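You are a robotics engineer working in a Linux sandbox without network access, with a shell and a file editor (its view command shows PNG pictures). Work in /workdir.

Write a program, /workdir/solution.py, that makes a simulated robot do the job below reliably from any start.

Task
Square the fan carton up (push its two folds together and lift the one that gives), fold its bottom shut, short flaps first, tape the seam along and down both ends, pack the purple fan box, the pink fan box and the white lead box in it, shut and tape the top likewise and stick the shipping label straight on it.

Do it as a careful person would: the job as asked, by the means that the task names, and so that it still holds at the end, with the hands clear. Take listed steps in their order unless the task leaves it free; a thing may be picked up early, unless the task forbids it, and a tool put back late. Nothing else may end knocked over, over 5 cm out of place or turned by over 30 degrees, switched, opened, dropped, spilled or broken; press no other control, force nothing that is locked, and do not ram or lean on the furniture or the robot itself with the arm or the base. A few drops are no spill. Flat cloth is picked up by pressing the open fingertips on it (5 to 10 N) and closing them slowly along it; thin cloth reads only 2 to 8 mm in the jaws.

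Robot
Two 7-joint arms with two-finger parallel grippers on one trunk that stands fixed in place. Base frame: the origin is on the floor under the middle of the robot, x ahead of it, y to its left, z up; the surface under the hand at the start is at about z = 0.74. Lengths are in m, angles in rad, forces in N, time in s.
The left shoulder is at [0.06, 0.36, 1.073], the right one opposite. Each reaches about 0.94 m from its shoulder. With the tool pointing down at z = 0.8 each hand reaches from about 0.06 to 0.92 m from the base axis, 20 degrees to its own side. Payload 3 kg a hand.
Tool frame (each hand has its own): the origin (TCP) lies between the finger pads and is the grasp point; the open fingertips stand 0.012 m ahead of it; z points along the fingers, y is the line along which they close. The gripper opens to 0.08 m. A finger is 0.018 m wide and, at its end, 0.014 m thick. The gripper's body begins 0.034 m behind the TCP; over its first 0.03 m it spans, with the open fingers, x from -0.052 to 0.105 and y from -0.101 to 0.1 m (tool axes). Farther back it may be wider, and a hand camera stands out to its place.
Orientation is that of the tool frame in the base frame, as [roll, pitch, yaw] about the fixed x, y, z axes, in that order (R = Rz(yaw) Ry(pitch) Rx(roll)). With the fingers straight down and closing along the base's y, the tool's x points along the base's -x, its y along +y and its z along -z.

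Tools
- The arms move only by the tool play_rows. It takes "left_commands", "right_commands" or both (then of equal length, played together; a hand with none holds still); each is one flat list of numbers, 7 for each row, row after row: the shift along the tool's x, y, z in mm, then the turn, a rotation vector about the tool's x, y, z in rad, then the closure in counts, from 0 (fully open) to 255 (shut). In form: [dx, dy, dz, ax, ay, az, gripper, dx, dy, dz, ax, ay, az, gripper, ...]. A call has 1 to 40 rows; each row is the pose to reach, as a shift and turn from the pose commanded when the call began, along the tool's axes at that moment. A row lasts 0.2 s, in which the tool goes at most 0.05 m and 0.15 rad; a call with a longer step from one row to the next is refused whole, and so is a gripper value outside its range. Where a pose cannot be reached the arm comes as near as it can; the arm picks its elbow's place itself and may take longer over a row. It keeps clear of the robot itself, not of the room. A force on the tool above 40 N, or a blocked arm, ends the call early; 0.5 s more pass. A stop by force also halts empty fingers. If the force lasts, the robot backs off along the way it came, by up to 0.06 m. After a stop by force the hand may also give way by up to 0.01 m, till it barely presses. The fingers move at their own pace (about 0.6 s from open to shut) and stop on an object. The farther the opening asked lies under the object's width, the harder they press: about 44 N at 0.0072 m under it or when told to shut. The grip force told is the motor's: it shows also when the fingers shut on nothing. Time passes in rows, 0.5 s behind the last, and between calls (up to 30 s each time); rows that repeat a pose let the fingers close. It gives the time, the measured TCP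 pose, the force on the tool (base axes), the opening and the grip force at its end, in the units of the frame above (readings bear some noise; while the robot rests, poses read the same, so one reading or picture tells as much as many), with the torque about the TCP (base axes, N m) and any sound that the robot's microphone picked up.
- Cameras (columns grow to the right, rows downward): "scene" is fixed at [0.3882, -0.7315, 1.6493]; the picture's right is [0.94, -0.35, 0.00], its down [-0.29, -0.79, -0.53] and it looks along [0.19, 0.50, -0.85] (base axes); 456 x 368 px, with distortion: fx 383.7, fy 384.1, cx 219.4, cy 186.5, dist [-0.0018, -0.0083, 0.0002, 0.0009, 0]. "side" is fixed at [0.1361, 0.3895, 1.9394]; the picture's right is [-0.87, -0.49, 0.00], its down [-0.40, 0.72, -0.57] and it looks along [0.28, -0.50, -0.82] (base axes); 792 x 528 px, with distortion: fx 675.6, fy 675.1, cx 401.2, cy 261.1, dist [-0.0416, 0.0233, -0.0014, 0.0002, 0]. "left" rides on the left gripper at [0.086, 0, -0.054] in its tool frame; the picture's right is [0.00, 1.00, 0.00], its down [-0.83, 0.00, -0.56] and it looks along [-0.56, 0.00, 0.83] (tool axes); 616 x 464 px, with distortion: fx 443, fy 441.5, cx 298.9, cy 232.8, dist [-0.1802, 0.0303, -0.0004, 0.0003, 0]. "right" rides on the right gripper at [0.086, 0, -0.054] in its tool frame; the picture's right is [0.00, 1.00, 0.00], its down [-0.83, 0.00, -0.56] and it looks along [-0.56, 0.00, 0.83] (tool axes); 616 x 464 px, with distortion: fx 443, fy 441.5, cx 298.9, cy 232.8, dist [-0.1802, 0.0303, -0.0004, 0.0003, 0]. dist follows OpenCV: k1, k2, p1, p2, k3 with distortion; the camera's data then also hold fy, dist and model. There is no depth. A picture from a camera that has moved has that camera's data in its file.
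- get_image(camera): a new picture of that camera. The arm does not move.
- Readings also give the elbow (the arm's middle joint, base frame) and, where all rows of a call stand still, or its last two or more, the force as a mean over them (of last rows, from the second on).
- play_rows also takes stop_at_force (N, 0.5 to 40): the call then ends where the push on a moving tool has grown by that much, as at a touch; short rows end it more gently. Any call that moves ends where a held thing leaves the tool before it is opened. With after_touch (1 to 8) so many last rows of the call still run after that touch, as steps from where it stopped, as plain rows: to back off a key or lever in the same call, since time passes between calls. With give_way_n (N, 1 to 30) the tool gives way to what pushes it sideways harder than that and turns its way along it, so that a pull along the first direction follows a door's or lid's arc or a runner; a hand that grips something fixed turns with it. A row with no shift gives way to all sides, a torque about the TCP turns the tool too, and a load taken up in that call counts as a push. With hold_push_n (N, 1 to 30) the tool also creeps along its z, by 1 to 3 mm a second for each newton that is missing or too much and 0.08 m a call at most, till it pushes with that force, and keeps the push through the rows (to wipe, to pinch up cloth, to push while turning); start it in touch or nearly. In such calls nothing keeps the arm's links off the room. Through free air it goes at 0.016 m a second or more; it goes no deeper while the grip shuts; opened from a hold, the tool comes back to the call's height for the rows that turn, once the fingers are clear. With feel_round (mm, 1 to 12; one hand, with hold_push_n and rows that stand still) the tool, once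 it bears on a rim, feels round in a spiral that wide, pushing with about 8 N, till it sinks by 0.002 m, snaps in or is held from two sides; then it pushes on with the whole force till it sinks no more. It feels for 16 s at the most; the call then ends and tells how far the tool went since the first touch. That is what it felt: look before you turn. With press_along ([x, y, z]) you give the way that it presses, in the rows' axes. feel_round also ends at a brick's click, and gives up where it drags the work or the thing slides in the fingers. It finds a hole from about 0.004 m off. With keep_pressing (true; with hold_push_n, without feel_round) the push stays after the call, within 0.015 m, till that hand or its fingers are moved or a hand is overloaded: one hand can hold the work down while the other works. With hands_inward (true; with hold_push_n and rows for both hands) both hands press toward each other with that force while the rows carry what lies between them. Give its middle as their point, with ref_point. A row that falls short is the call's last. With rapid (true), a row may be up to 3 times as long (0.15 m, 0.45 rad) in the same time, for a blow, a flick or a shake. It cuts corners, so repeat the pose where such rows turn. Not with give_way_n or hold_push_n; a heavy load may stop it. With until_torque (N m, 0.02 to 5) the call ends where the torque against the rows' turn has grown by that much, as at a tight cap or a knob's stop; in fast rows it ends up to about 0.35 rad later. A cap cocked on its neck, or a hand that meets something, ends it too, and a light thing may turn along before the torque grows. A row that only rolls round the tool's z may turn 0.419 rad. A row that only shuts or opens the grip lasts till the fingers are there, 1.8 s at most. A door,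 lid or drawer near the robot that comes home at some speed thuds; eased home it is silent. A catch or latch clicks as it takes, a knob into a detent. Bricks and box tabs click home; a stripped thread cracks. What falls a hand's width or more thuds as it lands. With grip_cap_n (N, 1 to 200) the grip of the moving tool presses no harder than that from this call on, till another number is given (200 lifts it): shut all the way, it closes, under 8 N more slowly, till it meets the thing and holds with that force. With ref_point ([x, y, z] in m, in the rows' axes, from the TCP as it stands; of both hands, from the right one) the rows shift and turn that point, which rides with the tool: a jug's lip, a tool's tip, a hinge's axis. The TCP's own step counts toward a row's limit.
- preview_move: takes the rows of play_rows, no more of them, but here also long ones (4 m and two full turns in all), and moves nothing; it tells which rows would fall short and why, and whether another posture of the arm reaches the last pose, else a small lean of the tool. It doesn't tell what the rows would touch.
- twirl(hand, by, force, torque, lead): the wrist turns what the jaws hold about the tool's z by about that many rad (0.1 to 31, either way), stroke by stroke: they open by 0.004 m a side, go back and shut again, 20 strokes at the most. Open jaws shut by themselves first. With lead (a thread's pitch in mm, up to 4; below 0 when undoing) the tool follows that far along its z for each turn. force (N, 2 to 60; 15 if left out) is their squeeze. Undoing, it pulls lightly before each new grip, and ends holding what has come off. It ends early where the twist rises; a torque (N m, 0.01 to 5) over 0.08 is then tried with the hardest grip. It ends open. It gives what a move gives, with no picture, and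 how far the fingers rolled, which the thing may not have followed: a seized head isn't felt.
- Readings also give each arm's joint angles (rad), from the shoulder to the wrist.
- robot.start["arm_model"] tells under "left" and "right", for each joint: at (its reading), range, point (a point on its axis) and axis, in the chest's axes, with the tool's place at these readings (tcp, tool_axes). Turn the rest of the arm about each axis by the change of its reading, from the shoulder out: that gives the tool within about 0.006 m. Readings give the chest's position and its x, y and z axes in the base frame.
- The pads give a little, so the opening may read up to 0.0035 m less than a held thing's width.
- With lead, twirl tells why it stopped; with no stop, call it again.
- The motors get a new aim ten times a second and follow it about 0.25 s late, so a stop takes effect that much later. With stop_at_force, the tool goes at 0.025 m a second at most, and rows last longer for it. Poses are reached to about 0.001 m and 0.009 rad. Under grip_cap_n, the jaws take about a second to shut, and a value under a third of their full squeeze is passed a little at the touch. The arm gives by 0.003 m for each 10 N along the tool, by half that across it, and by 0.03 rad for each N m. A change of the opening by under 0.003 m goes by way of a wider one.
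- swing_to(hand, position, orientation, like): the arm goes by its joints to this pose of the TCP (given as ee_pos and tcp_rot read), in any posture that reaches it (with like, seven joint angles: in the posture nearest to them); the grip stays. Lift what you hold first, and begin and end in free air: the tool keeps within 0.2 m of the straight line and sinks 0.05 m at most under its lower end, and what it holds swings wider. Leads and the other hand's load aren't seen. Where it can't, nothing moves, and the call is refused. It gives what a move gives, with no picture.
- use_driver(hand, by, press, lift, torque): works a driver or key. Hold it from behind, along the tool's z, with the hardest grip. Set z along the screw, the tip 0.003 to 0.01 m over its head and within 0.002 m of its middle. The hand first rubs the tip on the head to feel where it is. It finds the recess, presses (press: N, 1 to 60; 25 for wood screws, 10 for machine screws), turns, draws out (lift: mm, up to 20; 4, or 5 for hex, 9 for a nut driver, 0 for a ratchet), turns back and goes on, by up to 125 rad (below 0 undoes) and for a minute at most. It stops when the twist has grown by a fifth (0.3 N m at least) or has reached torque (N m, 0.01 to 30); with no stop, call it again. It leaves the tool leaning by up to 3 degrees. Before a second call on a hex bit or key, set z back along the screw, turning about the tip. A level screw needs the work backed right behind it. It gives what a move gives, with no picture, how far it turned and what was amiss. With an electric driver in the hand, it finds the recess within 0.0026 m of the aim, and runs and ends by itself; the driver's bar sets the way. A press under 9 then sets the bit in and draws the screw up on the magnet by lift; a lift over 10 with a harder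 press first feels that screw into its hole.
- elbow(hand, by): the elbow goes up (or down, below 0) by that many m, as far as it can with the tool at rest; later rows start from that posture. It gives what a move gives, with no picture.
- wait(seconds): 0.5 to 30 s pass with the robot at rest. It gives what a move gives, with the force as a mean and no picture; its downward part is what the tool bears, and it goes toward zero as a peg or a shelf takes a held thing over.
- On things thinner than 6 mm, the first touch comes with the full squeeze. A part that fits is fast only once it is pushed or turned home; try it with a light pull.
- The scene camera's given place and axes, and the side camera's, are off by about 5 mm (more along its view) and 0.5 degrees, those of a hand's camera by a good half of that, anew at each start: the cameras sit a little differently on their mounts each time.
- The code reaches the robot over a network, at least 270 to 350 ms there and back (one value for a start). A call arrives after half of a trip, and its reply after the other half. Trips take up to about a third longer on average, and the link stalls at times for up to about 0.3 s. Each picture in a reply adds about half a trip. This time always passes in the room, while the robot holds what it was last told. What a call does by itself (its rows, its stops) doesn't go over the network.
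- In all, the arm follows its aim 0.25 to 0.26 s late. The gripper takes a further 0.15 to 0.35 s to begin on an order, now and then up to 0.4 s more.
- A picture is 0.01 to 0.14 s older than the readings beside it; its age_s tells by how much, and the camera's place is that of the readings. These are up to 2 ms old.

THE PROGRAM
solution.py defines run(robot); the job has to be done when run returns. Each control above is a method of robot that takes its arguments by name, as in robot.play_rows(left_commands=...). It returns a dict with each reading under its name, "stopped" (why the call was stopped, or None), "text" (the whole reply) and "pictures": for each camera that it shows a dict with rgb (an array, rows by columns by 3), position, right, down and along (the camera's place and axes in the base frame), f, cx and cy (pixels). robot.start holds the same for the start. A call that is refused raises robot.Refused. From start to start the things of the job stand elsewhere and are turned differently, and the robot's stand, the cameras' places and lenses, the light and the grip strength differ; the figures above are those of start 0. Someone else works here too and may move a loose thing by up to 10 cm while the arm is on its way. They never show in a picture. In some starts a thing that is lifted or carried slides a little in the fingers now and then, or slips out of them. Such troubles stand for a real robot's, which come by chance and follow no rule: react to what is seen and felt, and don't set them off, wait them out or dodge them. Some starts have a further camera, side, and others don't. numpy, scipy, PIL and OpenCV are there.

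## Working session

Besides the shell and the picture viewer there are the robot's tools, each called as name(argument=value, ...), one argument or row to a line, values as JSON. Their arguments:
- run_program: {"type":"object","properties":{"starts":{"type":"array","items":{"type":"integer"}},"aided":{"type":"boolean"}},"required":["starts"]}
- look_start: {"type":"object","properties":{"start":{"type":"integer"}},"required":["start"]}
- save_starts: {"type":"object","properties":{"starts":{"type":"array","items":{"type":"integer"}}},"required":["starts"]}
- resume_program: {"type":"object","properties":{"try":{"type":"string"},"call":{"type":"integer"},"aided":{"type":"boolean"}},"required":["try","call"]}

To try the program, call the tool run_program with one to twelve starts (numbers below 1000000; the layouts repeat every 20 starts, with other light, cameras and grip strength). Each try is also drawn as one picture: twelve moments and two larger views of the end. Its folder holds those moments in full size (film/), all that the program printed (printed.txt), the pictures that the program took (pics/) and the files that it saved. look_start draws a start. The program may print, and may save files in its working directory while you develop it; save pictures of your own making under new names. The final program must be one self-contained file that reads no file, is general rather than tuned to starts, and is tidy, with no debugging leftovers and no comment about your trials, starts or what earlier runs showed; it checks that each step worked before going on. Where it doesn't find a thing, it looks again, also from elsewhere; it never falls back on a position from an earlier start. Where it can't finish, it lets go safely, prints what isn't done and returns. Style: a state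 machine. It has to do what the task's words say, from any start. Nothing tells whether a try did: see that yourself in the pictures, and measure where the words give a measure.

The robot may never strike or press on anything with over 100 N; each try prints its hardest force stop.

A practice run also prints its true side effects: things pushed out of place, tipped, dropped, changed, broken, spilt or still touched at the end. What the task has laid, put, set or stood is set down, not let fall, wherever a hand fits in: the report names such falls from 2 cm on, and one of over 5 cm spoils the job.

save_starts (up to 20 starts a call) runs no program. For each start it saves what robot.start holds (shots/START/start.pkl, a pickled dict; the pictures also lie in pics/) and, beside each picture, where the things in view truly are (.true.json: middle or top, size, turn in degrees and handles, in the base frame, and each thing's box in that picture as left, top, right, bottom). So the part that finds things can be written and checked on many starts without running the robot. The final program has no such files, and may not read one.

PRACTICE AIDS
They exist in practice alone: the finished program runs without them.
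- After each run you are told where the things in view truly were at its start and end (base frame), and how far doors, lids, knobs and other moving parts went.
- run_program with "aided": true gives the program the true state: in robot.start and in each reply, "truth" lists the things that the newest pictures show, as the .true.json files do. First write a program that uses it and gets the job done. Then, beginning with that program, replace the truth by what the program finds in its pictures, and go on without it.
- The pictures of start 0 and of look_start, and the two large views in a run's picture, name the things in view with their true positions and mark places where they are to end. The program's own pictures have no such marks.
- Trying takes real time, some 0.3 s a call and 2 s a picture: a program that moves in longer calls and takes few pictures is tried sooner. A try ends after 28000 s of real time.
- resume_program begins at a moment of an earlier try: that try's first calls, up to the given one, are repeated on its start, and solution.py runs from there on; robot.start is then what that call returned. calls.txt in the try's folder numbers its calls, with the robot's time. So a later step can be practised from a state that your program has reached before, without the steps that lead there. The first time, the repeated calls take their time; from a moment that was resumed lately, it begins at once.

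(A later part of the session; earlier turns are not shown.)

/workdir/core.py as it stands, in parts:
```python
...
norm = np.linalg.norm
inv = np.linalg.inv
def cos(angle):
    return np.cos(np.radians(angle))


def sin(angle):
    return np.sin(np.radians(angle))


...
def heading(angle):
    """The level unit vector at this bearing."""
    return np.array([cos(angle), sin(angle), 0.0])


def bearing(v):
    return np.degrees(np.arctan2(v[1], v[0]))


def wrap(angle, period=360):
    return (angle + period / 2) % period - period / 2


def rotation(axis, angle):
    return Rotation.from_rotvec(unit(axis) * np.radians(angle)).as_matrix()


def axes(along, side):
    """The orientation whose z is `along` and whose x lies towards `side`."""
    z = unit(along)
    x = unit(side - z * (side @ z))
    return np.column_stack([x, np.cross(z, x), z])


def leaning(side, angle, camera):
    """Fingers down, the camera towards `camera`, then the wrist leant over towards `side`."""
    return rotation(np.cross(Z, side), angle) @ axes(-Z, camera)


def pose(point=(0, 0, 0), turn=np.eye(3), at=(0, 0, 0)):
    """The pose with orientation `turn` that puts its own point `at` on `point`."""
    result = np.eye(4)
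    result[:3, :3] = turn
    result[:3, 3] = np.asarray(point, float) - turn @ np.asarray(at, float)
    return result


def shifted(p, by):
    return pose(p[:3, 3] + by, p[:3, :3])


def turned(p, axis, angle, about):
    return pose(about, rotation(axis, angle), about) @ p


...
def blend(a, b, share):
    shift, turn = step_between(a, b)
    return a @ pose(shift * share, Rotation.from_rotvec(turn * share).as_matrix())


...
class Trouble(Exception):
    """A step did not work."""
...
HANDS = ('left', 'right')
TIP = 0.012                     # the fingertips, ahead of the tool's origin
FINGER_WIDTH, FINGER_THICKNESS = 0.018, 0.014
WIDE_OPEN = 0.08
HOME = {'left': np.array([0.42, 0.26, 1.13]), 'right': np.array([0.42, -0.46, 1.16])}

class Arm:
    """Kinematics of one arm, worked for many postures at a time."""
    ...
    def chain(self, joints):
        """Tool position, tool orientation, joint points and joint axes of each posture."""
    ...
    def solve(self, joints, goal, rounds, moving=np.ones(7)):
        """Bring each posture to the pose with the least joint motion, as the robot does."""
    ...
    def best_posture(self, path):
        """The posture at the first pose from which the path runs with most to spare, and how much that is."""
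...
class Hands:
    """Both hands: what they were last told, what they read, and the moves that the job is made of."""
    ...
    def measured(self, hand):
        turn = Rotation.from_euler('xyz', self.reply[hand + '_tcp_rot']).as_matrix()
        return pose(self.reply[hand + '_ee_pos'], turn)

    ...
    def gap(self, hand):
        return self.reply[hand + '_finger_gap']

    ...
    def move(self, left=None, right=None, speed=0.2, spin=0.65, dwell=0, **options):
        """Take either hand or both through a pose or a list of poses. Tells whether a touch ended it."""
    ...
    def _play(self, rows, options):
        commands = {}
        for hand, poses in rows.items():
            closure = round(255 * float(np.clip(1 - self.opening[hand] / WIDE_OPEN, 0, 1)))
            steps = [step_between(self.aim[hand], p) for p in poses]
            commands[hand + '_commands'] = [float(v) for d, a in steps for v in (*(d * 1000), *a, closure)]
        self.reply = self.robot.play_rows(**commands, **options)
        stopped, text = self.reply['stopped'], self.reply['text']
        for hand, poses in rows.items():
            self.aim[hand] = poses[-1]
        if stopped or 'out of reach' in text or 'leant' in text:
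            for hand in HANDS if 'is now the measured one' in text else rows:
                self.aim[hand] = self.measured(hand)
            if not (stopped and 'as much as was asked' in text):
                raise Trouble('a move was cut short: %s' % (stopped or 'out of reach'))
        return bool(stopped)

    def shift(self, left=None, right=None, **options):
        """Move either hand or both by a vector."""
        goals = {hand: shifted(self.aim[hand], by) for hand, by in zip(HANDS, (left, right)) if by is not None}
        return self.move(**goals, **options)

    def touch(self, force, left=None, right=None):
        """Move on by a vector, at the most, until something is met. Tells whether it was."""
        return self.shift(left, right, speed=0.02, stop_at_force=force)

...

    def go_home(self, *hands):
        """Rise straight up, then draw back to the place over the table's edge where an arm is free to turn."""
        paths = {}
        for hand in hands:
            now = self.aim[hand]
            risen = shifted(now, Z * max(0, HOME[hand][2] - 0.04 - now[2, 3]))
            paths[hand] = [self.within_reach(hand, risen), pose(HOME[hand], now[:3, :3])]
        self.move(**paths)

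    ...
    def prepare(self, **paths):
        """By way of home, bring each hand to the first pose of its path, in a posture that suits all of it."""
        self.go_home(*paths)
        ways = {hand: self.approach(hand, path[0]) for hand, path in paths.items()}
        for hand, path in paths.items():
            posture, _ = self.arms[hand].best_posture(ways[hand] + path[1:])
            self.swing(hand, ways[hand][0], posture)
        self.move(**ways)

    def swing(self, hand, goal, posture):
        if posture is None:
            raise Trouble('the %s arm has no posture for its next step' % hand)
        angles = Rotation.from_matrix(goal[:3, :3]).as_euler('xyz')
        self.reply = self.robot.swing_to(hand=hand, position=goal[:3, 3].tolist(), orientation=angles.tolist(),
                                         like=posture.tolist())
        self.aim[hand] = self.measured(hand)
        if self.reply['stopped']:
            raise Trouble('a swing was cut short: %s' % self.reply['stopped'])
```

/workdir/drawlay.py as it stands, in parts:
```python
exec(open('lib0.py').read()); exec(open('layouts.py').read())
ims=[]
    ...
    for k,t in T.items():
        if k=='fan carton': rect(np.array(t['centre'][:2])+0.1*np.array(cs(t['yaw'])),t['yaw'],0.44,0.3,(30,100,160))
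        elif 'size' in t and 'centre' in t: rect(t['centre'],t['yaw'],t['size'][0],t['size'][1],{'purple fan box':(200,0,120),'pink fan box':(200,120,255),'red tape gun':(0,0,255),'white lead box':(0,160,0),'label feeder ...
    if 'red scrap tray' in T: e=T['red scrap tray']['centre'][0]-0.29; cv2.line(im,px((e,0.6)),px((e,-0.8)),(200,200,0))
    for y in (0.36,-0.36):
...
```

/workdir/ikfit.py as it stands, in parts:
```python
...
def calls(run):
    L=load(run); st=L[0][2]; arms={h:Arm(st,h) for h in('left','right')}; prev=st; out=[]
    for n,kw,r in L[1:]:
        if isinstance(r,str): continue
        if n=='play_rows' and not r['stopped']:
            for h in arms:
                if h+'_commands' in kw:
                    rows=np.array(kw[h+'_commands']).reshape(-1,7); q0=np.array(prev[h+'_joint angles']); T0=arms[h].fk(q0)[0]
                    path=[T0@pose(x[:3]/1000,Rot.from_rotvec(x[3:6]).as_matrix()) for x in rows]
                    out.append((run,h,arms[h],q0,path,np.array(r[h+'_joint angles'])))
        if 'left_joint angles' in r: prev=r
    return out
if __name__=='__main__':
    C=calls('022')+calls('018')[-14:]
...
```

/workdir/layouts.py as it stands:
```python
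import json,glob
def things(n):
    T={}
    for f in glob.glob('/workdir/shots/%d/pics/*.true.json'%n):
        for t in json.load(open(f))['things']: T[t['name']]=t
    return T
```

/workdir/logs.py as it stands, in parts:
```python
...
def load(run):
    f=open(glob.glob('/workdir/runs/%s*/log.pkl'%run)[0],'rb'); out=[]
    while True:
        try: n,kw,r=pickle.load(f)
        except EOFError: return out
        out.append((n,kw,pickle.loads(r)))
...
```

```bash
cd /workdir; python3 - <<'E'
s=open('core.py').read()
old=s[s.index("        for hand, poses in rows.items():\n            self.aim[hand] = poses[-1]"):s.index("    def shift(self")]
new='''        touched = bool(stopped) and 'as much as was asked' in text
        for hand, poses in rows.items():
            if touched:
                way = poses[-1][:3, 3] - self.aim[hand][:3, 3]
                gone = (self.measured(hand)[:3, 3] - self.aim[hand][:3, 3]) @ way / max(way @ way, 1e-9)
                self.aim[hand] = blend(self.aim[hand], poses[-1], gone)
            else:
                self.aim[hand] = poses[-1]
        if (stopped and not touched) or 'out of reach' in text or 'leant' in text:
            self.settle(*(HANDS if 'is now the measured one' in text else rows))
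            raise Trouble('a move was cut short: %s' % (stopped or 'out of reach'))
        return touched

    def settle(self, *hands):
        """Count further moves from where the hands really are."""
        for hand in hands:
            self.aim[hand] = self.measured(hand)

'''
s=s.replace(old,new)
s=s.replace("        self.move(**ways)\n","        self.move(**ways)\n        self.settle(*ways)\n")
s=s.replace("        self.aim[hand] = self.measured(hand)\n        if self.reply['stopped']:","        self.settle(hand)\n        if self.reply['stopped']:")
open('core.py','w').write(s)
E
cat > job.py <<'E'


# ---------------------------------------------------------------------------
# The things of the job
# ---------------------------------------------------------------------------

LENGTH, WIDTH = 0.24, 0.20      # of the carton's panels
HALF_LENGTH, HALF_WIDTH = 0.1218, 0.1018    # from its middle to the middle of the card
CARD = 0.0035
WALL, FLAP = 0.101, 0.10
RIM_UPSIDE_DOWN, RIM_UPRIGHT = 0.199, 0.1045    # height of the short flaps' hinges
LONG_HINGE = 0.004              # the long flaps' hinges, over those of the short ones
ROLLER = 0.0135                 # radius of the tape gun's roller
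ROLLER_FROM_ROLL = np.array([0.107, -0.060, 0])
GUN_GRIP = pose((-0.182, 0.033, 0), np.diag([-1.0, 1, -1]))     # the tool, in the roller's frame


class Carton:
    """A standing carton. `end` points along the seam to the left hand's end, `side` across it to the robot."""

    def __init__(self, middle, direction, rim, corner=90):
        self.middle, self.direction, self.rim, self.corner = np.array(middle), direction, rim, corner
        self.end, self.side = heading(direction), heading(direction + corner)

    def point(self, along, across, up):
        """A point by its distances from the middle of the rim."""
        return self.middle + along * self.end + across * self.side + (self.rim + up) * Z


def fingertip_on(point, normal, turn, half_span=FINGER_THICKNESS):
    """The pose in which the fingertips just touch a plane, right over a point of it."""
    standoff = FINGER_WIDTH / 2 * abs(normal @ turn[:, 0]) + half_span * abs(normal @ turn[:, 1])
    return pose(point + normal * standoff, turn, at=(0, 0, TIP))


def flap_face(hinge, inward, angle, radius):
    """A point on the outer face of a flap that is folded in by `angle`, and that face's normal."""
    normal = sin(angle) * Z - cos(angle) * inward
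    return hinge + radius * (sin(angle) * inward + cos(angle) * Z) + normal * CARD / 2, normal


def raking(hinge, inward, angle, radius, turn):
    """An open, upright hand that straddles a flap, with the edge of its outer pad on it."""
    outer = -np.sign(turn[:, 1] @ inward) * WIDE_OPEN / 2
    return pose(flap_face(hinge, inward, angle, radius)[0], turn, at=(0, outer, TIP))


def require(condition, complaint):
    if not condition:
        raise Trouble(complaint)


class Job:
    def __init__(self, robot):
        self.hands = Hands(robot)
        self.eyes = Eyes(robot, self.hands)

    # ----- squaring up -----

    def fold_poses(self, corner, squeeze):
        """Both hands at the folds of the carton, which is opened by `corner` and stands on its lowest edge."""
        middle, right = self.flat
        front = np.degrees(np.arctan2(WIDTH * sin(corner), LENGTH + WIDTH * cos(corner)))
        front *= np.interp(corner, [24, 70], [0, 1])
        end = corner - front
        margin = 0.002 * sin(corner / 2) - squeeze
        foot = middle + right * LENGTH / 2
        left_fold = foot - right * (LENGTH * cos(front) + margin + np.interp(corner, [24, 50], [0.0015, 0]))
        right_fold = foot + right * (WIDTH * cos(end) + margin)
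        return (left_fold + Z * (LENGTH * sin(front) + 0.003), np.interp(end, [24, 45, 80], [-16, 5, 50]),
                right_fold + Z * (WIDTH * sin(end) + np.interp(corner, [24, 90], [-0.002, 0.002])), max(0, front - 15))

    def fold_grips(self, left_fold, left_lean, right_fold, right_lean):
        right = self.flat[1]
        edge = (-FINGER_WIDTH / 2, 0, TIP)
        return (pose(left_fold, leaning(-right, left_lean, -right), edge),
                pose(right_fold, leaning(right, right_lean, right), edge))

    def stand_up(self):
        hands, right = self.hands, self.flat[1]

        def both(*stages):
            return dict(zip(HANDS, map(list, zip(*stages))))

        def opened(*stages):
            return both(*[self.fold_grips(*self.fold_poses(*stage)) for stage in stages])

        beside = opened((2, -0.009))
        pushed = opened((2, 0.0115))
        started = opened((4, 0.0115), (7, 0.010), (12, 0.005), (17, 0.003), (24, 0.002))
        raised = opened(*[(corner, 0) for corner in np.linspace(30, 132, 18)], (135, 0.003))
        left_fold, left_lean, right_fold, right_lean = self.fold_poses(135, 0.003)
        levelled = both(*[self.fold_grips(left_fold + Z * 0.07 * s, left_lean + (90 - left_lean) * s,
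                                          right_fold + Z * 0.07 * s, right_lean + (90 - right_lean) * s)
                          for s in (0.25, 0.5, 0.75, 1)])
        axle = (left_fold + right_fold) / 2 + Z * 0.07
        spot, across = self.first_spot
        carry = (spot - axle) * [1, 1, 0]
        swivel = wrap(bearing(across) - bearing(right))
        rolled = {hand: [shifted(turned(turned(levelled[hand][-1], right, -90 * s, axle), Z, swivel * s, axle), carry * s)
                         for s in np.linspace(0, 1, 7)[1:]] for hand in HANDS}
        lowered = {hand: [shifted(rolled[hand][-1], Z * (spot[2] + 0.16 - axle[2]))] for hand in HANDS}
        hover = {hand: [shifted(beside[hand][0], Z * 0.12)] for hand in HANDS}
        stages = (hover, beside, started, raised, levelled, rolled, lowered)
        hands.opening.update(left=0.04, right=0.04)
        hands.prepare(**{hand: [p for stage in stages for p in stage[hand]] for hand in HANDS})
        hands.move(**beside, speed=0.1)
        hands.move(**pushed, speed=0.02, dwell=2)
        hands.move(**started, speed=0.04)
        hands.move(**raised, speed=0.06, dwell=2)
        hands.move(**levelled, speed=0.06, spin=0.4)
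        hands.move(**rolled, speed=0.08, spin=0.4)
        hands.move(**lowered, speed=0.06)
        hands.touch(2, left=-Z * 0.016, right=-Z * 0.016)
        hands.shift(left=-across * 0.035 + Z * 0.01, right=across * 0.035 + Z * 0.01, speed=0.025)
        hands.shift(left=-across * 0.04 + Z * 0.03, right=across * 0.04 + Z * 0.03, speed=0.04)
        hands.shift(left=-across * 0.03 + Z * 0.05, right=across * 0.03 + Z * 0.05)
        self.carton = Carton(spot, bearing(across) + 133, RIM_UPSIDE_DOWN, 112)

    def flap_pinches(self, carton, lift=0):
        """Both hands on the tips of the short flaps."""
        depth = FLAP - 0.020 + lift
        return dict(left=pose(carton.point(HALF_LENGTH, 0.025, depth), leaning(carton.side, 25, carton.side), (0, 0, TIP)),
                    right=pose(carton.point(-HALF_LENGTH, -0.025, depth), axes(-Z, carton.side), (0, 0, TIP)))

    def square(self):
        hands, station = self.hands, self.station
        carton = self.eyes.standing_carton(self.carton)
        turn = wrap(station.direction - carton.direction)
        way = [self.flap_pinches(Carton(carton.middle + (station.middle - carton.middle) * s, carton.direction + turn * s,
                                        carton.rim, carton.corner + (90 - carton.corner) * s), 0.01)
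               for s in np.linspace(0, 1, 7)]
        stages = [self.flap_pinches(carton, 0.05), self.flap_pinches(carton), *way, self.flap_pinches(station)]
        hands.opening.update(left=0.05, right=0.05)
        hands.prepare(**{hand: [stage[hand] for stage in stages] for hand in HANDS})
        hands.move(**stages[1], speed=0.1)
        hands.grip(left=0, right=0)
        hands.move(**{hand: [stage[hand] for stage in way] for hand in HANDS}, speed=0.08, spin=0.35, dwell=3)
        hands.move(**stages[-1], speed=0.04)
        hands.grip(left=0.04, right=0.04)
        hands.shift(left=Z * 0.04, right=Z * 0.04)
        self.carton = station

    # ----- folding -----

    def fold(self):
        hands = self.hands
        c = self.carton = self.eyes.standing_carton(self.carton)
        poker = leaning(c.end, 70, c.end)

        def poking(hinge, inward, angle, radius, away=0):
            point, normal = flap_face(hinge, inward, angle, radius)
            return fingertip_on(point + normal * away, normal, poker)

        near_hinge = c.point(HALF_LENGTH, 0, 0)
        near_flap = [poking(near_hinge, -c.end, 0, 0.05, 0.025)]
        near_flap += [poking(near_hinge, -c.end, angle, np.interp(angle, [0, 90], [0.045, 0.028]))
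                      for angle in (0, 15, 30, 45, 60, 75, 85, 92)]

        holder = axes(-Z, c.side)
        far_hinge = c.point(-HALF_LENGTH, -0.025, 0)
        anchor = pose(far_hinge + Z * 0.076, holder, (0, 0, TIP))
        far_flap = [raking(far_hinge, c.end, angle, 0.074, holder) for angle in (0, 15, 30, 45, 60, 75, 85, 92)]
        leant = turned(far_flap[-1], c.end, 20, c.point(0, -0.025 - FINGER_WIDTH / 2, 0))

        front_hinge = c.point(HALF_LENGTH - 0.028, HALF_WIDTH, LONG_HINGE)
        front_flap = [poking(front_hinge, -c.side, 0, 0.07, 0.025)]
        front_flap += [poking(front_hinge, -c.side, angle, np.interp(angle, [0, 90], [0.07, 0.055]))
                       for angle in (0, 15, 30, 45, 60, 75, 90)]
        round_the_corner = [shifted(near_flap[-1], Z * 0.008 + c.end * 0.05), shifted(front_flap[0], c.end * 0.05)]

        rake = axes(-Z, -c.end)
        back_hinge = c.point(-0.085, -HALF_WIDTH, LONG_HINGE)
        back_flap = [raking(back_hinge, c.side, angle, np.interp(angle, [0, 45, 90], [0.075, 0.07, HALF_WIDTH - 0.04]), rake)
                     for angle in (0, 15, 30, 45, 60, 75, 85, 90)]
        over_the_top = [far_flap[-1], shifted(far_flap[-1], Z * 0.125), shifted(back_flap[0], Z * 0.05 - c.side * 0.03),
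                        shifted(back_flap[0], -c.side * 0.03)]
        straddle = self.holding(c, 0.10, 0, leaning(c.end, 30, c.end))

        hands.opening.update(left=0, right=0.05)
        hands.prepare(left=[*near_flap, *round_the_corner, *front_flap, straddle],
                      right=[shifted(anchor, Z * 0.05), anchor, *far_flap, leant, *over_the_top, *back_flap])
        hands.move(right=anchor, speed=0.1)
        hands.grip(right=0)
        hands.move(left=near_flap, speed=0.05)
        hands.grip(right=WIDE_OPEN)
        hands.move(right=far_flap, speed=0.07)
        hands.move(left=round_the_corner + front_flap[:1], right=leant, speed=0.12)
        hands.move(left=front_flap, speed=0.06)
        hands.move(right=over_the_top, speed=0.15)
        hands.move(right=back_flap, speed=0.07)
        hands.shift(right=-Z * 0.002, speed=0.02)
        hands.shift(left=Z * 0.02)
        hands.opening['left'] = WIDE_OPEN
        hands.move(left=shifted(straddle, Z * 0.015), dwell=3)
        self.press('left', 0.03)
        hands.shift(right=Z * 0.05)

    def holding(self, carton, along, across, turn):
        """Open fingertips on the shut flaps."""
        return fingertip_on(carton.point(along, across, LONG_HINGE + CARD / 2), Z, turn, 0.054)

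    def press(self, hand, depth):
        self.hands.touch(5, **{hand: -Z * depth})
        self.hands.shift(**{hand: -Z * 0.003}, speed=0.02)

    # ----- taping -----

    def gun_pose(self, along, up, lean):
        """The tool, when the roller is at this place on the seam and the handle leans back by `lean`."""
        c = self.carton
        return pose(c.point(along, 0, LONG_HINGE + CARD / 2 + up), rotation(c.side, -lean) @ axes(c.side, -Z)) @ GUN_GRIP

    def tape_path(self):
        out = HALF_LENGTH + CARD / 2 + ROLLER
        return [self.gun_pose(*stage) for stage in ((-out - 0.03, 0.05, 10), (-out - 0.03, -0.06, 10), (-out, -0.06, 10), (-out, 0, 10),
                (-HALF_LENGTH, ROLLER, 10), (0, ROLLER, 10), (HALF_LENGTH, ROLLER, -20), (out, 0, -45), (out, -0.06, -48), (out, -0.06, -15), (out + 0.03, 0.05, -15))]

    def fetch_gun(self):
        hands = self.hands
        roll, direction = self.eyes.gun()
        turn = axes(Z, heading(direction))
        self.gun_grip = grip = pose(roll + turn @ ROLLER_FROM_ROLL, turn) @ GUN_GRIP
        hands.opening['right'] = 0.052
        hands.prepare(right=[shifted(grip, Z * 0.08), grip])
        hands.move(right=grip, speed=0.1)
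        hands.grip(right=0)
        hands.shift(right=Z * 0.08, speed=0.08)

    def tape(self):
        hands, c = self.hands, self.carton
        path = self.tape_path()
        hands.prepare(right=path)
        hands.move(right=path[:6], speed=0.05)
        aside = self.holding(c, 0.03, -0.075, leaning(-c.side, 20, -c.side))
        hands.shift(left=Z * 0.03)
        hands.move(left=[shifted(hands.aim['left'], -c.side * 0.10 + Z * 0.02), shifted(aside, Z * 0.03), aside])
        hands.move(right=path[6:], speed=0.05)
        hands.shift(left=Z * 0.04)

    def return_gun(self):
        hands, grip = self.hands, self.gun_grip
        hands.prepare(right=[shifted(grip, Z * 0.08), grip])
        hands.move(right=shifted(grip, Z * 0.008), speed=0.1)
        hands.touch(5, right=-Z * 0.016)
        hands.grip(right=0.052)
        hands.shift(right=Z * 0.08)
E
cat > fake.py <<'E'
"""offline kinematic check:  python3 fake.py [layouts]"""
import pickle,sys,json,os
for f in ('core.py','job.py','layouts.py'): exec(open('/workdir/'+f).read())
np.set_printoptions(precision=2,suppress=True,linewidth=170)
def boxpts(x,y,z,n=(2,5,3)): return np.array([[a,b,c] for a in np.linspace(*x,n[0]) for b in np.linspace(*y,n[1]) for c in np.linspace(*z,n[2])])/1000
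HANDP=np.vstack([boxpts((-20,20),(-102,102),(-35,-100),(2,9,3)),boxpts((-52,-28),(-15,15),(-44,-85),(2,2,2)),np.array([[x,y,z] for x,z in((93,-48),(110,-70),(93,-84),(76,-62),(55,-80)) for y in(-13,13)])/1000])
GUNP=np.array([[-107+55*cos(a),60+55*sin(a),z] for a in range(0,360,30) for z in(-27,27)]+[[13*cos(a),13*sin(a),z] for a in range(0,360,90) for z in(-27,27)]+[[-297,33,0],[-240,33,0]])/1000
def spheres(arm,q,gap,gun):
    p,R,P,A=arm.chain(q[None]); p,R,P,A=p[0],R[0],P[0],A[0]
    f=np.array([[x,s*(gap/2+t),z] for x in(-.009,.009) for s in(-1,1) for t,z in((.014,.012),(.026,-.025))])
    H=np.vstack([HANDP,f]+([(inv(GUN_GRIP)@np.c_[GUNP,np.ones(len(GUNP))].T).T[:,:3]] if gun else []))@R.T+p
    d=A[4]*np.sign(A[4]@(P[3]-P[4]))
    L=[P[0]+(P[2]-P[0])*s for s in(.5,.75,1)]+[P[3]]+[P[4]+d*s for s in(.38,.3,.22,.14,.07,0)]+[p-R[:,2]*s for s in(.14,.2,.24)]
    r=[.065]*4+[.06]*6+[.046,.05,.045]
    return np.vstack([L,H]),np.r_[r,np.zeros(len(H))],len(L)
def boxdist(P,c,yaw,size):
    d=np.abs((P-c)@axes(Z,heading(yaw)))-np.array(size)/2
    return norm(np.maximum(d,0),axis=1)+np.minimum(d.max(1),0)
class Fake:
    class Refused(Exception): pass
    def __init__(s,n):
        s.start=pickle.load(open('/workdir/shots/%d/start.pkl'%n,'rb')); s.T=T=layout(n); s.arms={h:Arm(s.start,h) for h in HANDS}
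        s.q={h:np.array(s.start[h+'_joint angles']) for h in HANDS}; s.gap={h:.08 for h in HANDS}; s.cmd={h:s.fk(h) for h in HANDS}
        s.obs={k:(np.array(t['centre']),t['yaw'],t['size']) for k,t in T.items() if isinstance(t,dict) and 'size' in t and 'centre' in t and k not in('fan carton','leaflet','shipping label') and t['size'][2]<0.2}
        e=T['edge']; s.obs['table']=(np.array([e+.4,0,.715]),0,(.8,2,.05)); s.obs['wall']=(np.array([.5,T['red tape gun']['centre'][1]-.27-.5,1]),0,(3,1,3))
        for k in range(3): s.obs['leaflet%d'%k]=(np.array([T['leaf']+.1+k*.035,0,.74+.044*(k+1)]),0,(.2,2,.088*(k+1)))
        s.gun=False; s.reset(); s.time=0; s.job=None; s.skip=set()
    def reset(s): s.w={}
    def note(s,k,v,what):
        if v<s.w.get(k,(9,))[0]: s.w[k]=(v,what)
    def fk(s,h): p,R,_,_=s.arms[h].chain(s.q[h][None]); return pose(p[0],R[0])
    def check(s,hands,tag=''):
        S={h:spheres(s.arms[h],s.q[h],s.gap[h],s.gun and h=='right') for h in HANDS}
        for h in hands:
            a=s.arms[h]; m=np.minimum(s.q[h]-a.low,a.high-s.q[h]); s.note(h[0]+'J',m.min(),'j%d'%(m.argmin()+1)+tag)
            P,r,nl=S[h]
            for k,o in s.obs.items():
                if k in s.skip or (k=='red tape gun' and s.gun): continue
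                d=boxdist(P,*o)-r
                if k=='table': d=d[:nl+len(HANDP)]
                i=d.argmin(); s.note(h[0]+'C',d[i],k.split()[0]+(':link%d'%i if i<nl else ':hand')+tag)
            c=getattr(s.job,'carton',None)
            if c is not None:
                top=c.rim+(FLAP if getattr(s,'open',True) else .01); n=len(P) if tag else nl-3
                d=boxdist(P[:n],c.middle+Z*top/2,c.direction,(.247,.207,top))-r[:n]; s.note(h[0]+'C',d.min(),'carton:%d'%d.argmin()+tag)
        d=norm(S['left'][0][:,None]-S['right'][0],axis=2)-S['left'][1][:,None]-S['right'][1]; i,j=np.unravel_index(d.argmin(),d.shape); s.note('AA',d.min(),'%d/%d'%(i,j)+tag)
    def reply(s,stopped=None,text=''):
        r={'stopped':stopped,'text':text,'t':s.time}
        for h in HANDS:
            T=s.cmd[h]; r.update({h+'_ee_pos':T[:3,3],h+'_tcp_rot':Rotation.from_matrix(T[:3,:3]).as_euler('xyz'),h+'_force':[0,0,0],h+'_finger_gap':s.gap[h],h+'_joint angles':s.q[h]})
        return r
    def play_rows(s,stop_at_force=None,**kw):
        rows={h:np.reshape(kw[h+'_commands'],(-1,7)) for h in HANDS if h+'_commands' in kw}; base=dict(s.cmd); n=len(next(iter(rows.values())))
        if stop_at_force: n=(n+1)//2
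        for k in range(n):
            for h,R in rows.items():
                s.cmd[h]=base[h]@pose(R[k,:3]/1000,Rotation.from_rotvec(R[k,3:6]).as_matrix()); s.gap[h]=.08*(1-R[k,6]/255)
                q,e,_=s.arms[h].solve(s.q[h][None],s.cmd[h],4); s.q[h]=q[0]; s.note(h[0]+'E',-e[0],str(s.cmd[h][:3,3]))
            if k%2==0 or k==n-1: s.check(rows)
        s.time+=n*.2+.9
        return s.reply(*(('touch','as much as was asked') if stop_at_force else ()))
    def wait(s,seconds): s.time+=seconds; return s.reply()
    def swing_to(s,hand,position,orientation,like):
        q0=s.q[hand]; s.cmd[hand]=pose(position,Rotation.from_euler('xyz',orientation).as_matrix())
        for t in np.linspace(0,1,9): s.q[hand]=q0+(np.array(like)-q0)*t; s.check([hand],'~')
        if os.environ.get('V'): print('      swing',hand,np.array(like))
        s.time+=4; return s.reply()
    def report(s):
        o=[]
        for k,lim in(('lE',-.002),('rE',-.002),('lJ',.15),('rJ',.15),('lC',.012),('rC',.012),('AA',.03)):
            if k in s.w and s.w[k][0]<lim: o.append('%s %.3f %s'%(k,*s.w[k]))
        s.reset(); return '; '.join(o)
def layout(n):
    T=things(n); x=json.load(open('/workdir/extra.json')).get(str(n),{}) if os.path.exists('/workdir/extra.json') else {}
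    for k,v in x.items(): T.setdefault(k,v)
    if 'fan carton' not in T: T['fan carton']=dict(centre=[.55,-.25,.742],yaw=-90)
    c=np.array(T['fan carton']['centre']); u=heading(T['fan carton']['yaw'])
    if 'red tape gun' not in T: T['red tape gun']=dict(centre=list(c+u*.43+Z*.027),yaw=0,size=[.31,.128,.058])
    if 'label feeder' not in T: L=T['shipping label']; T['label feeder']=dict(centre=list(np.array(L['centre'])+.026*heading(L['yaw']+90)-Z*.038),yaw=L['yaw'],size=[.12,.118,.075])
    if 'edge' not in T: T['edge']=T['red scrap tray']['centre'][0]-.29 if 'red scrap tray' in T else T['leaflet']['centre'][0]-.527 if 'leaflet' in T else T['label feeder']['centre'][0]-.34
    T['leaf']=T['leaflet']['centre'][0]-.097 if 'leaflet' in T else T['edge']+.42
    return T
exec(open('/workdir/fakejob.py').read())
E
cat > fakejob.py <<'E'
def require(*a): pass
class Eyes:
    def __init__(s,robot,hands): s.r=robot; s.hands=hands
    def standing_carton(s,c): return c
    def gun(s):
        g=s.r.T['red tape gun']; return np.array(g['centre'])+.035*heading(g['yaw'])+.009*heading(g['yaw']+90),g['yaw']
def corners(c,yaw,a,b): return np.array([c+heading(yaw)*a/2*i+heading(yaw+90)*b/2*j for i in np.linspace(-1,1,9) for j in np.linspace(-1,1,9)])
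DIR=float(os.environ.get('DIR',130))
def setup(j,T):
    c=np.array(T['fan carton']['centre']); c[2]=.74; u=heading(T['fan carton']['yaw']); j.flat=(c,u)
    P=np.vstack([corners(np.array(T[k]['centre'])*[1,1,0],T[k]['yaw'],*T[k]['size'][:2]) for k in('purple fan box','pink fan box','white lead box','label feeder','shipping label')])
    x=np.clip(.48,T['edge']+.135,T['edge']+.22); y=-.1
    while boxdist(P,np.array([x,y,0]),DIR,(.247,.207,1)).min()<.035: y-=.005
    j.station=Carton([x,y,.74],DIR,RIM_UPSIDE_DOWN)
    j.first_spot=(np.array([T['edge']+.17,min(y,c[1]-.04),.74]),heading(-75))
def one(n):
    r=Fake(n); j=r.job=Job(r); setup(j,r.T); out='%2d st %s d%.2f'%(n,j.station.middle[:2],norm((j.station.middle-r.arms['left'].shoulder)[:2]))
    for ph in os.environ.get('PH','stand_up square fold fetch_gun tape return_gun').split():
        if ph!='stand_up' and not hasattr(j,'carton'): j.carton=j.station
        r.skip={'red tape gun'} if 'gun' in ph else set()
        try: getattr(j,ph)()
        except Trouble as e: out+='\n     %s TROUBLE %s'%(ph,e)
        if ph=='fetch_gun': r.gun=True
        if ph=='return_gun': r.gun=False
        if ph=='fold': r.open=False
        w=r.report()
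        if w: out+='\n     %s: %s'%(ph,w)
    return out
if __name__=='__main__':
    from multiprocessing import Pool
    with Pool(2) as p:
        for o in p.imap(one,[int(a) for a in sys.argv[1:]] or range(20)): print(o)
E
export OMP_NUM_THREADS=1 OPENBLAS_NUM_THREADS=1; time python3 fake.py 6 17 3 19
```

```text
 6 st [ 0.49 -0.13] d0.65
     stand_up: rC -0.006 red:hand
     square: AA 0.023 14/38
     fold: lE -0.016 [ 0.39 -0.01  0.96]; lJ 0.000 j5
     tape: rE -0.075 [ 0.39 -0.01  1.07]; rJ 0.000 j5; AA -0.052 7/126
     return_gun: rE -0.117 [ 0.4  -0.26  1.17]; rJ 0.000 j4; AA -0.036 7/126
17 st [ 0.64 -0.21] d0.81
     stand_up: lC 0.006 white:hand; rC -0.005 red:hand
     square: AA 0.023 14/38
     fold: lE -0.009 [0.43 0.22 1.13]; lJ 0.000 j1
     tape: lE -0.265 [ 0.68 -0.13  1.  ]; rE -0.082 [ 0.48 -0.01  1.03]; lJ 0.000 j4; rJ 0.000 j5; AA -0.038 6/125
     return_gun: rE -0.049 [ 0.43 -0.42  1.16]; rJ 0.000 j5; AA 0.006 8/91
 3 st [ 0.48 -0.35] d0.83
     stand_up: lC 0.000 white:hand; rC -0.025 red:hand
     square: lJ 0.140 j4; AA 0.003 12/7
     fold: lJ 0.039 j4; AA 0.004 12/7
     tape: rE -1.054 [ 0.37 -0.21  1.16]; rJ 0.000 j4; AA -0.035 6/97
     return_gun: rE -0.891 [ 0.42 -0.46  1.16]; rJ 0.000 j2; rC -0.093 carton:109~; AA -0.048 5/75
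19 st [ 0.43 -0.21] d0.67
     stand_up: rE -0.014 [ 0.32 -0.46  0.87]; lJ 0.147 j4; rJ 0.000 j4; lC 0.010 purple:hand; rC -0.005 red:hand
     square: lJ 0.031 j4; rJ 0.131 j4; AA 0.023 14/38
     fold: lE -0.004 [0.4  0.18 1.12]; lJ 0.000 j4
     tape: rE -0.078 [ 0.33 -0.09  1.07]; rJ 0.000 j4; AA -0.033 7/125
     return_gun: rE -0.213 [ 0.37 -0.28  1.17]; rJ 0.000 j2; AA -0.020 7/126<string>:208: UserWarning: Gimbal lock detected. Setting third angle to zero since it is not possible to uniquely determine all angles.
<string>:208: UserWarning: Gimbal lock detected. Setting third angle to zero since it is not possible to uniquely determine all angles.

real	0m8.905s
user	0m16.076s
sys	0m0.247s
```

```bash
cd /workdir
python3 - <<'E'
s=open('core.py').read()
s=s.replace("HOME = {'left': np.array([0.42, 0.26, 1.13]), 'right': np.array([0.42, -0.46, 1.16])}",
"WRIST = (0, 0, -0.207)          # in the tool's frame\nHOME = {'left': (0.46, 0.30, 1.33), 'right': (0.48, -0.46, 1.35)}   # of the wrists, where the hands are free to turn")
a=s.index("    def go_home(self"); b=s.index("    def swing(self")
s=s[:a]+'''    def round_trip(self, hand, path):
        return [pose(HOME[hand], path[0][:3, :3], WRIST), *path, pose(HOME[hand], path[-1][:3, :3], WRIST)]

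    def spare(self, hand, path):
        """How far the arm would keep from its limits along this path."""
        return self.arms[hand].best_posture(self.round_trip(hand, path))[1]

    def go_home(self, *hands):
        self.move(**{hand: pose(HOME[hand], self.aim[hand][:3, :3], WRIST) for hand in hands})

    def prepare(self, **paths):
        """By way of home, bring each hand to the first pose of its path, in a posture that suits all of it."""
        self.go_home(*paths)
        for hand, path in paths.items():
            trip = self.round_trip(hand, path)
            self.swing(hand, trip[0], self.arms[hand].best_posture(trip)[0])
        self.move(**{hand: path[0] for hand, path in paths.items()})
        self.settle(*paths)

'''+s[b:]
s=s.replace("""        angles = Rotation.from_matrix(goal[:3, :3]).as_euler('xyz')
""","""        angles = (Rotation.from_rotvec([1e-4, 2e-4, 0]) * Rotation.from_matrix(goal[:3, :3])).as_euler('xyz')
""")
open('core.py','w').write(s)
s=open('job.py').read()
s=s.replace("max(0, front - 15))","front - 12)")
s=s.replace("bearing(across) + 133","bearing(across) - 47")
s=s.replace("`end` points along the seam to the left hand's end, `side` across it to the robot.","`end` points along the seam towards the robot, `side` across it to the right.")
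a=s.index("    def flap_pinches"); b=s.index("    def square(")
s=s[:a]+'''    def flap_pinches(self, carton, lift=0):
        """Both hands on the tips of the long flaps."""
        height = LONG_HINGE + FLAP - 0.025 + lift
        turn = axes(-Z, carton.end)
        return dict(left=pose(carton.point(0, -HALF_WIDTH, height), turn, (0, 0, TIP)),
                    right=pose(carton.point(0, HALF_WIDTH, height), turn, (0, 0, TIP)))

'''+s[b:]
s=s.replace("stages = [self.flap_pinches(carton, 0.05), self.flap_pinches(carton), *way, self.flap_pinches(station)]","stages = [self.flap_pinches(carton, 0.05), self.flap_pinches(carton), *way, self.flap_pinches(station)]")
a=s.index("    def fold(self)"); b=s.index("    def holding(")
s=s[:a]+'''    def fold(self):
        hands = self.hands
        c = self.carton = self.eyes.standing_carton(self.carton)

        def poking(turn, hinge, inward, angle, radius, away=0):
            point, normal = flap_face(hinge, inward, angle, radius)
            return fingertip_on(point + normal * away, normal, turn)

        aslant = heading(c.direction - ASLANT)
        slim = leaning(aslant, 68, np.cross(Z, aslant) * CAMSIDE)
        near_hinge = c.point(HALF_LENGTH, -0.03, 0)
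        near_flap = [poking(slim, near_hinge, -c.end, 0, 0.05, 0.03)]
        near_flap += [poking(slim, near_hinge, -c.end, angle, np.interp(angle, [0, 90], [0.045, 0.028]))
                      for angle in (0, 15, 30, 45, 60, 75, 85, 92)]

        holder = axes(-Z, -c.side)
        far_hinge = c.point(-HALF_LENGTH, 0.025, 0)
        anchor = pose(far_hinge + Z * 0.076, holder, (0, 0, TIP))
        far_flap = [raking(far_hinge, c.end, angle, 0.074, holder) for angle in (0, 15, 30, 45, 60, 75, 85, 92)]
        leant = turned(far_flap[-1], c.end, -20, c.point(0, 0.025 + FINGER_WIDTH / 2, 0))

        left_hinge = c.point(0.07, -HALF_WIDTH, LONG_HINGE)
        left_flap = [poking(slim, left_hinge, c.side, 0, 0.06, 0.03)]
        left_flap += [poking(slim, left_hinge, c.side, angle, np.interp(angle, [0, 90], [0.06, 0.04]))
                      for angle in (0, 15, 30, 45, 60, 75, 90)]
        round_the_corner = [shifted(near_flap[-1], Z * 0.01 + c.end * 0.06), shifted(left_flap[0], c.end * 0.08)]

        rake = axes(-Z, c.end)
        right_hinge = c.point(-0.085, HALF_WIDTH, LONG_HINGE)
        right_flap = [raking(right_hinge, -c.side, angle, np.interp(angle, [0, 45, 90], [0.075, 0.07, HALF_WIDTH - 0.04]), rake)
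                      for angle in (0, 15, 30, 45, 60, 75, 85, 90)]
        over_the_top = [far_flap[-1], shifted(far_flap[-1], Z * 0.125), shifted(right_flap[0], Z * 0.05 + c.side * 0.03),
                        shifted(right_flap[0], c.side * 0.03)]
        straddle = self.holding(c, 0.075, 0, leaning(aslant, 40, aslant))
        aside = self.holding(c, 0.04, -0.07, leaning(-c.side, 35, -c.side))

        hands.opening.update(left=0, right=0.05)
        hands.prepare(left=[shifted(near_flap[0], aslant * 0.08 + Z * 0.10), *near_flap, *round_the_corner, *left_flap,
                            shifted(straddle, Z * 0.05), straddle, aside],
                      right=[shifted(anchor, Z * 0.05), anchor, *far_flap, leant, *over_the_top, *right_flap])
        hands.move(right=anchor, speed=0.1)
        hands.grip(right=0)
        hands.move(left=near_flap[0])
        hands.move(left=near_flap, speed=0.05)
        hands.grip(right=WIDE_OPEN)
        hands.move(right=far_flap, speed=0.07)
        hands.move(left=round_the_corner + left_flap[:1], right=leant, speed=0.12)
        hands.move(left=left_flap, speed=0.06)
        hands.move(right=over_the_top, speed=0.15)
        hands.move(right=right_flap, speed=0.07)
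        hands.shift(right=-Z * 0.002, speed=0.02)
        hands.shift(left=Z * 0.05 + aslant * 0.03)
        hands.opening['left'] = WIDE_OPEN
        hands.move(left=[shifted(straddle, Z * 0.05 + aslant * 0.05), shifted(straddle, Z * 0.01)])
        self.press('left', 0.02)
        hands.shift(right=Z * 0.05)

'''+s[b:]
s=s.replace("aside = self.holding(c, 0.03, -0.075, leaning(-c.side, 20, -c.side))","aside = self.holding(c, 0.04, -0.07, leaning(-c.side, 35, -c.side))")
s=s.replace("hands.move(left=[shifted(hands.aim['left'], -c.side * 0.10 + Z * 0.02), shifted(aside, Z * 0.03), aside])","hands.move(left=[shifted(aside, Z * 0.03), aside])")
s=s.replace("(-out - 0.03, 0.05, 10), (-out - 0.03, -0.06, 10), (-out, -0.06, 10), (-out, 0, 10)","(-out - 0.02, 0.05, 0), (-out - 0.02, -0.06, 0), (-out, -0.06, 0), (-out, 0, 0)").replace("(-HALF_LENGTH, ROLLER, 10), (0, ROLLER, 10)","(-HALF_LENGTH, ROLLER, 0), (-0.02, ROLLER, 0)")
s=s.replace("class Carton:","import os\nASLANT=float(os.environ.get('ASL',45)); CAMSIDE=float(os.environ.get('CS',1))\nclass Carton:")
open('job.py','w').write(s)
s=open('fakejob.py').read()
s=s.replace("'DIR',130","'DIR',195").replace("heading(-75))","heading(-92))").replace("x=np.clip(.48,T['edge']+.135,T['edge']+.22)","x=np.clip(.5,T['edge']+.135,T['edge']+.22)")
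open('fakejob.py','w').write(s)
E
export OMP_NUM_THREADS=1 OPENBLAS_NUM_THREADS=1; python3 -W ignore fake.py 6 17 3 19; CS=-1 PH=fold python3 -W ignore fake.py 6 17 3 19
```

```text
 6 st [ 0.5 -0.1] d0.64
     stand_up: rC -0.000 red:hand
     square: AA 0.000 15/39
     fold: lJ 0.019 j5; AA 0.016 9/2
     tape: rJ 0.006 j4
17 st [ 0.64 -0.17] d0.79
     stand_up: lC 0.005 purple:hand; rC 0.005 red:hand
     square: AA 0.000 42/66
     tape: rE -0.115 [ 0.83 -0.12  1.18]; rJ 0.000 j1
 3 st [ 0.5  -0.32] d0.81
     stand_up: lJ 0.094 j5; lC 0.000 white:hand; rC -0.029 red:hand
     square: AA -0.018 12/8
     fold: lE -0.296 [ 0.42 -0.33  0.95]; lJ 0.000 j6; AA -0.032 70/9
     fetch_gun: AA 0.003 22/76
     tape: lE -0.446 [ 0.44 -0.25  0.99]; lJ 0.000 j3; rC 0.008 leaflet2:hand; AA -0.020 10/123~
19 st [ 0.43 -0.17] d0.64
     stand_up: rJ 0.024 j4; lC 0.006 purple:hand; rC 0.005 red:hand
     square: lE -0.004 [ 0.38 -0.    1.01]; AA 0.000 42/66
     fold: lJ 0.123 j6; AA -0.005 9/1
     tape: rE -0.025 [ 0.19 -0.23  1.03]; rJ 0.000 j4; rC -0.002 leaflet2:hand; AA 0.005 12/3
 6 st [ 0.5 -0.1] d0.64
     fold: lJ 0.117 j1; AA 0.014 8/6
17 st [ 0.64 -0.17] d0.79
     fold: lJ 0.079 j5
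 3 st [ 0.5  -0.32] d0.81
19 st [ 0.43 -0.17] d0.64
     fold: AA 0.015 39/3
```

```bash
cd /workdir; cat > t.py <<'E'
__name__='x'
exec(open('fake.py').read())
r=Fake(6); j=Job(r)
def f(a):
    e,cy=a; o=[]
    for cx in (.38,.42,.46,.5,.54,.58,.62,.66):
        v=[]
        for rim in (RIM_UPSIDE_DOWN,RIM_UPRIGHT):
            j.carton=Carton([cx,cy,.74],e,rim); v.append(j.hands.arms['right'].best_posture(j.tape_path()[1:-1])[1])
        o.append('%5.2f/%5.2f'%tuple(max(x,-.99) for x in v))
    return '%d %.2f '%a+' '.join(o)
for a in [(e,cy) for e in (150,165,180,195,210,225) for cy in (-.1,-.18,-.32)]: print(f(a))
E
export OMP_NUM_THREADS=1 OPENBLAS_NUM_THREADS=1; time python3 -W ignore t.py
```

```text
150 -0.10 -0.99/-0.99 -0.99/-0.99 -0.99/-0.99 -0.99/-0.99 -0.84/-0.99 -0.08/-0.03  0.05/ 0.17  0.14/ 0.22
150 -0.18 -0.99/-0.99 -0.99/-0.99 -0.99/-0.99 -0.99/-0.99 -0.27/-0.10  0.03/ 0.05  0.14/ 0.24  0.25/ 0.26
150 -0.32 -0.99/-0.99 -0.99/-0.99 -0.99/-0.99 -0.99/-0.99 -0.99/-0.99 -0.99/-0.01  0.06/ 0.01  0.22/ 0.14
165 -0.10 -0.99/-0.99 -0.99/-0.99 -0.99/-0.99 -0.99/-0.34  0.03/ 0.09  0.06/ 0.09  0.26/ 0.20  0.28/ 0.30
165 -0.18 -0.99/-0.99 -0.99/-0.99 -0.99/-0.99 -0.99/-0.99 -0.99/-0.26  0.02/-0.00  0.16/ 0.10  0.18/ 0.22
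165 -0.32 -0.99/-0.99 -0.99/-0.99 -0.99/-0.99 -0.99/-0.99 -0.99/-0.81 -0.27/ 0.01  0.08/ 0.13  0.20/ 0.24
180 -0.10 -0.99/-0.99 -0.99/-0.99 -0.99/-0.99 -0.99/-0.99 -0.52/ 0.00  0.07/ 0.11  0.19/ 0.23  0.31/ 0.19
180 -0.18 -0.99/-0.99 -0.99/-0.99 -0.99/-0.99 -0.99/-0.99 -0.76/-0.24  0.05/ 0.09  0.18/ 0.21  0.30/ 0.19
180 -0.32 -0.80/-0.74 -0.38/-0.02  0.01/ 0.00  0.04/ 0.07  0.13/ 0.16  0.23/ 0.26  0.33/ 0.28 -0.99/-0.99
195 -0.10 -0.99/-0.99 -0.99/-0.99 -0.85/-0.56 -0.01/ 0.04  0.13/ 0.16  0.25/ 0.28  0.26/-0.99 -0.99/-0.99
195 -0.18 -0.99/-0.99 -0.76/-0.06  0.01/-0.00  0.07/ 0.10  0.19/ 0.22  0.30/ 0.32  0.29/ 0.07 -0.99/-0.99
195 -0.32  0.14/ 0.14  0.20/ 0.20  0.27/ 0.28  0.35/ 0.36  0.44/ 0.40  0.41/ 0.27 -0.99/-0.99 -0.99/-0.99
210 -0.10 -0.15/ 0.06  0.04/ 0.06  0.16/ 0.19  0.28/ 0.31  0.40/ 0.27 -0.99/-0.99 -0.99/-0.99 -0.99/-0.99
210 -0.18  0.05/ 0.06  0.15/ 0.17  0.26/ 0.28  0.37/ 0.39  0.45/ 0.31  0.28/-0.99 -0.99/-0.99 -0.99/-0.99
210 -0.32  0.39/ 0.38  0.47/ 0.47  0.56/ 0.53  0.55/ 0.43  0.43/ 0.29  0.23/-0.99 -0.99/-0.99 -0.99/-0.99
225 -0.10  0.22/ 0.23  0.34/ 0.36  0.47/ 0.40  0.41/ 0.27 -0.99/-0.99 -0.99/-0.99 -0.99/-0.99 -0.99/-0.99
225 -0.18  0.33/ 0.34  0.45/ 0.45  0.56/ 0.46  0.47/ 0.33  0.30/ 0.15 -0.99/-0.99 -0.99/-0.99 -0.99/-0.99
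225 -0.32  0.60/ 0.60  0.60/ 0.57  0.60/ 0.48  0.49/ 0.36  0.33/ 0.18 -0.99/-0.99 -0.99/-0.99 -0.99/-0.99
real	0m13.717s
user	0m13.649s
sys	0m0.064s
```

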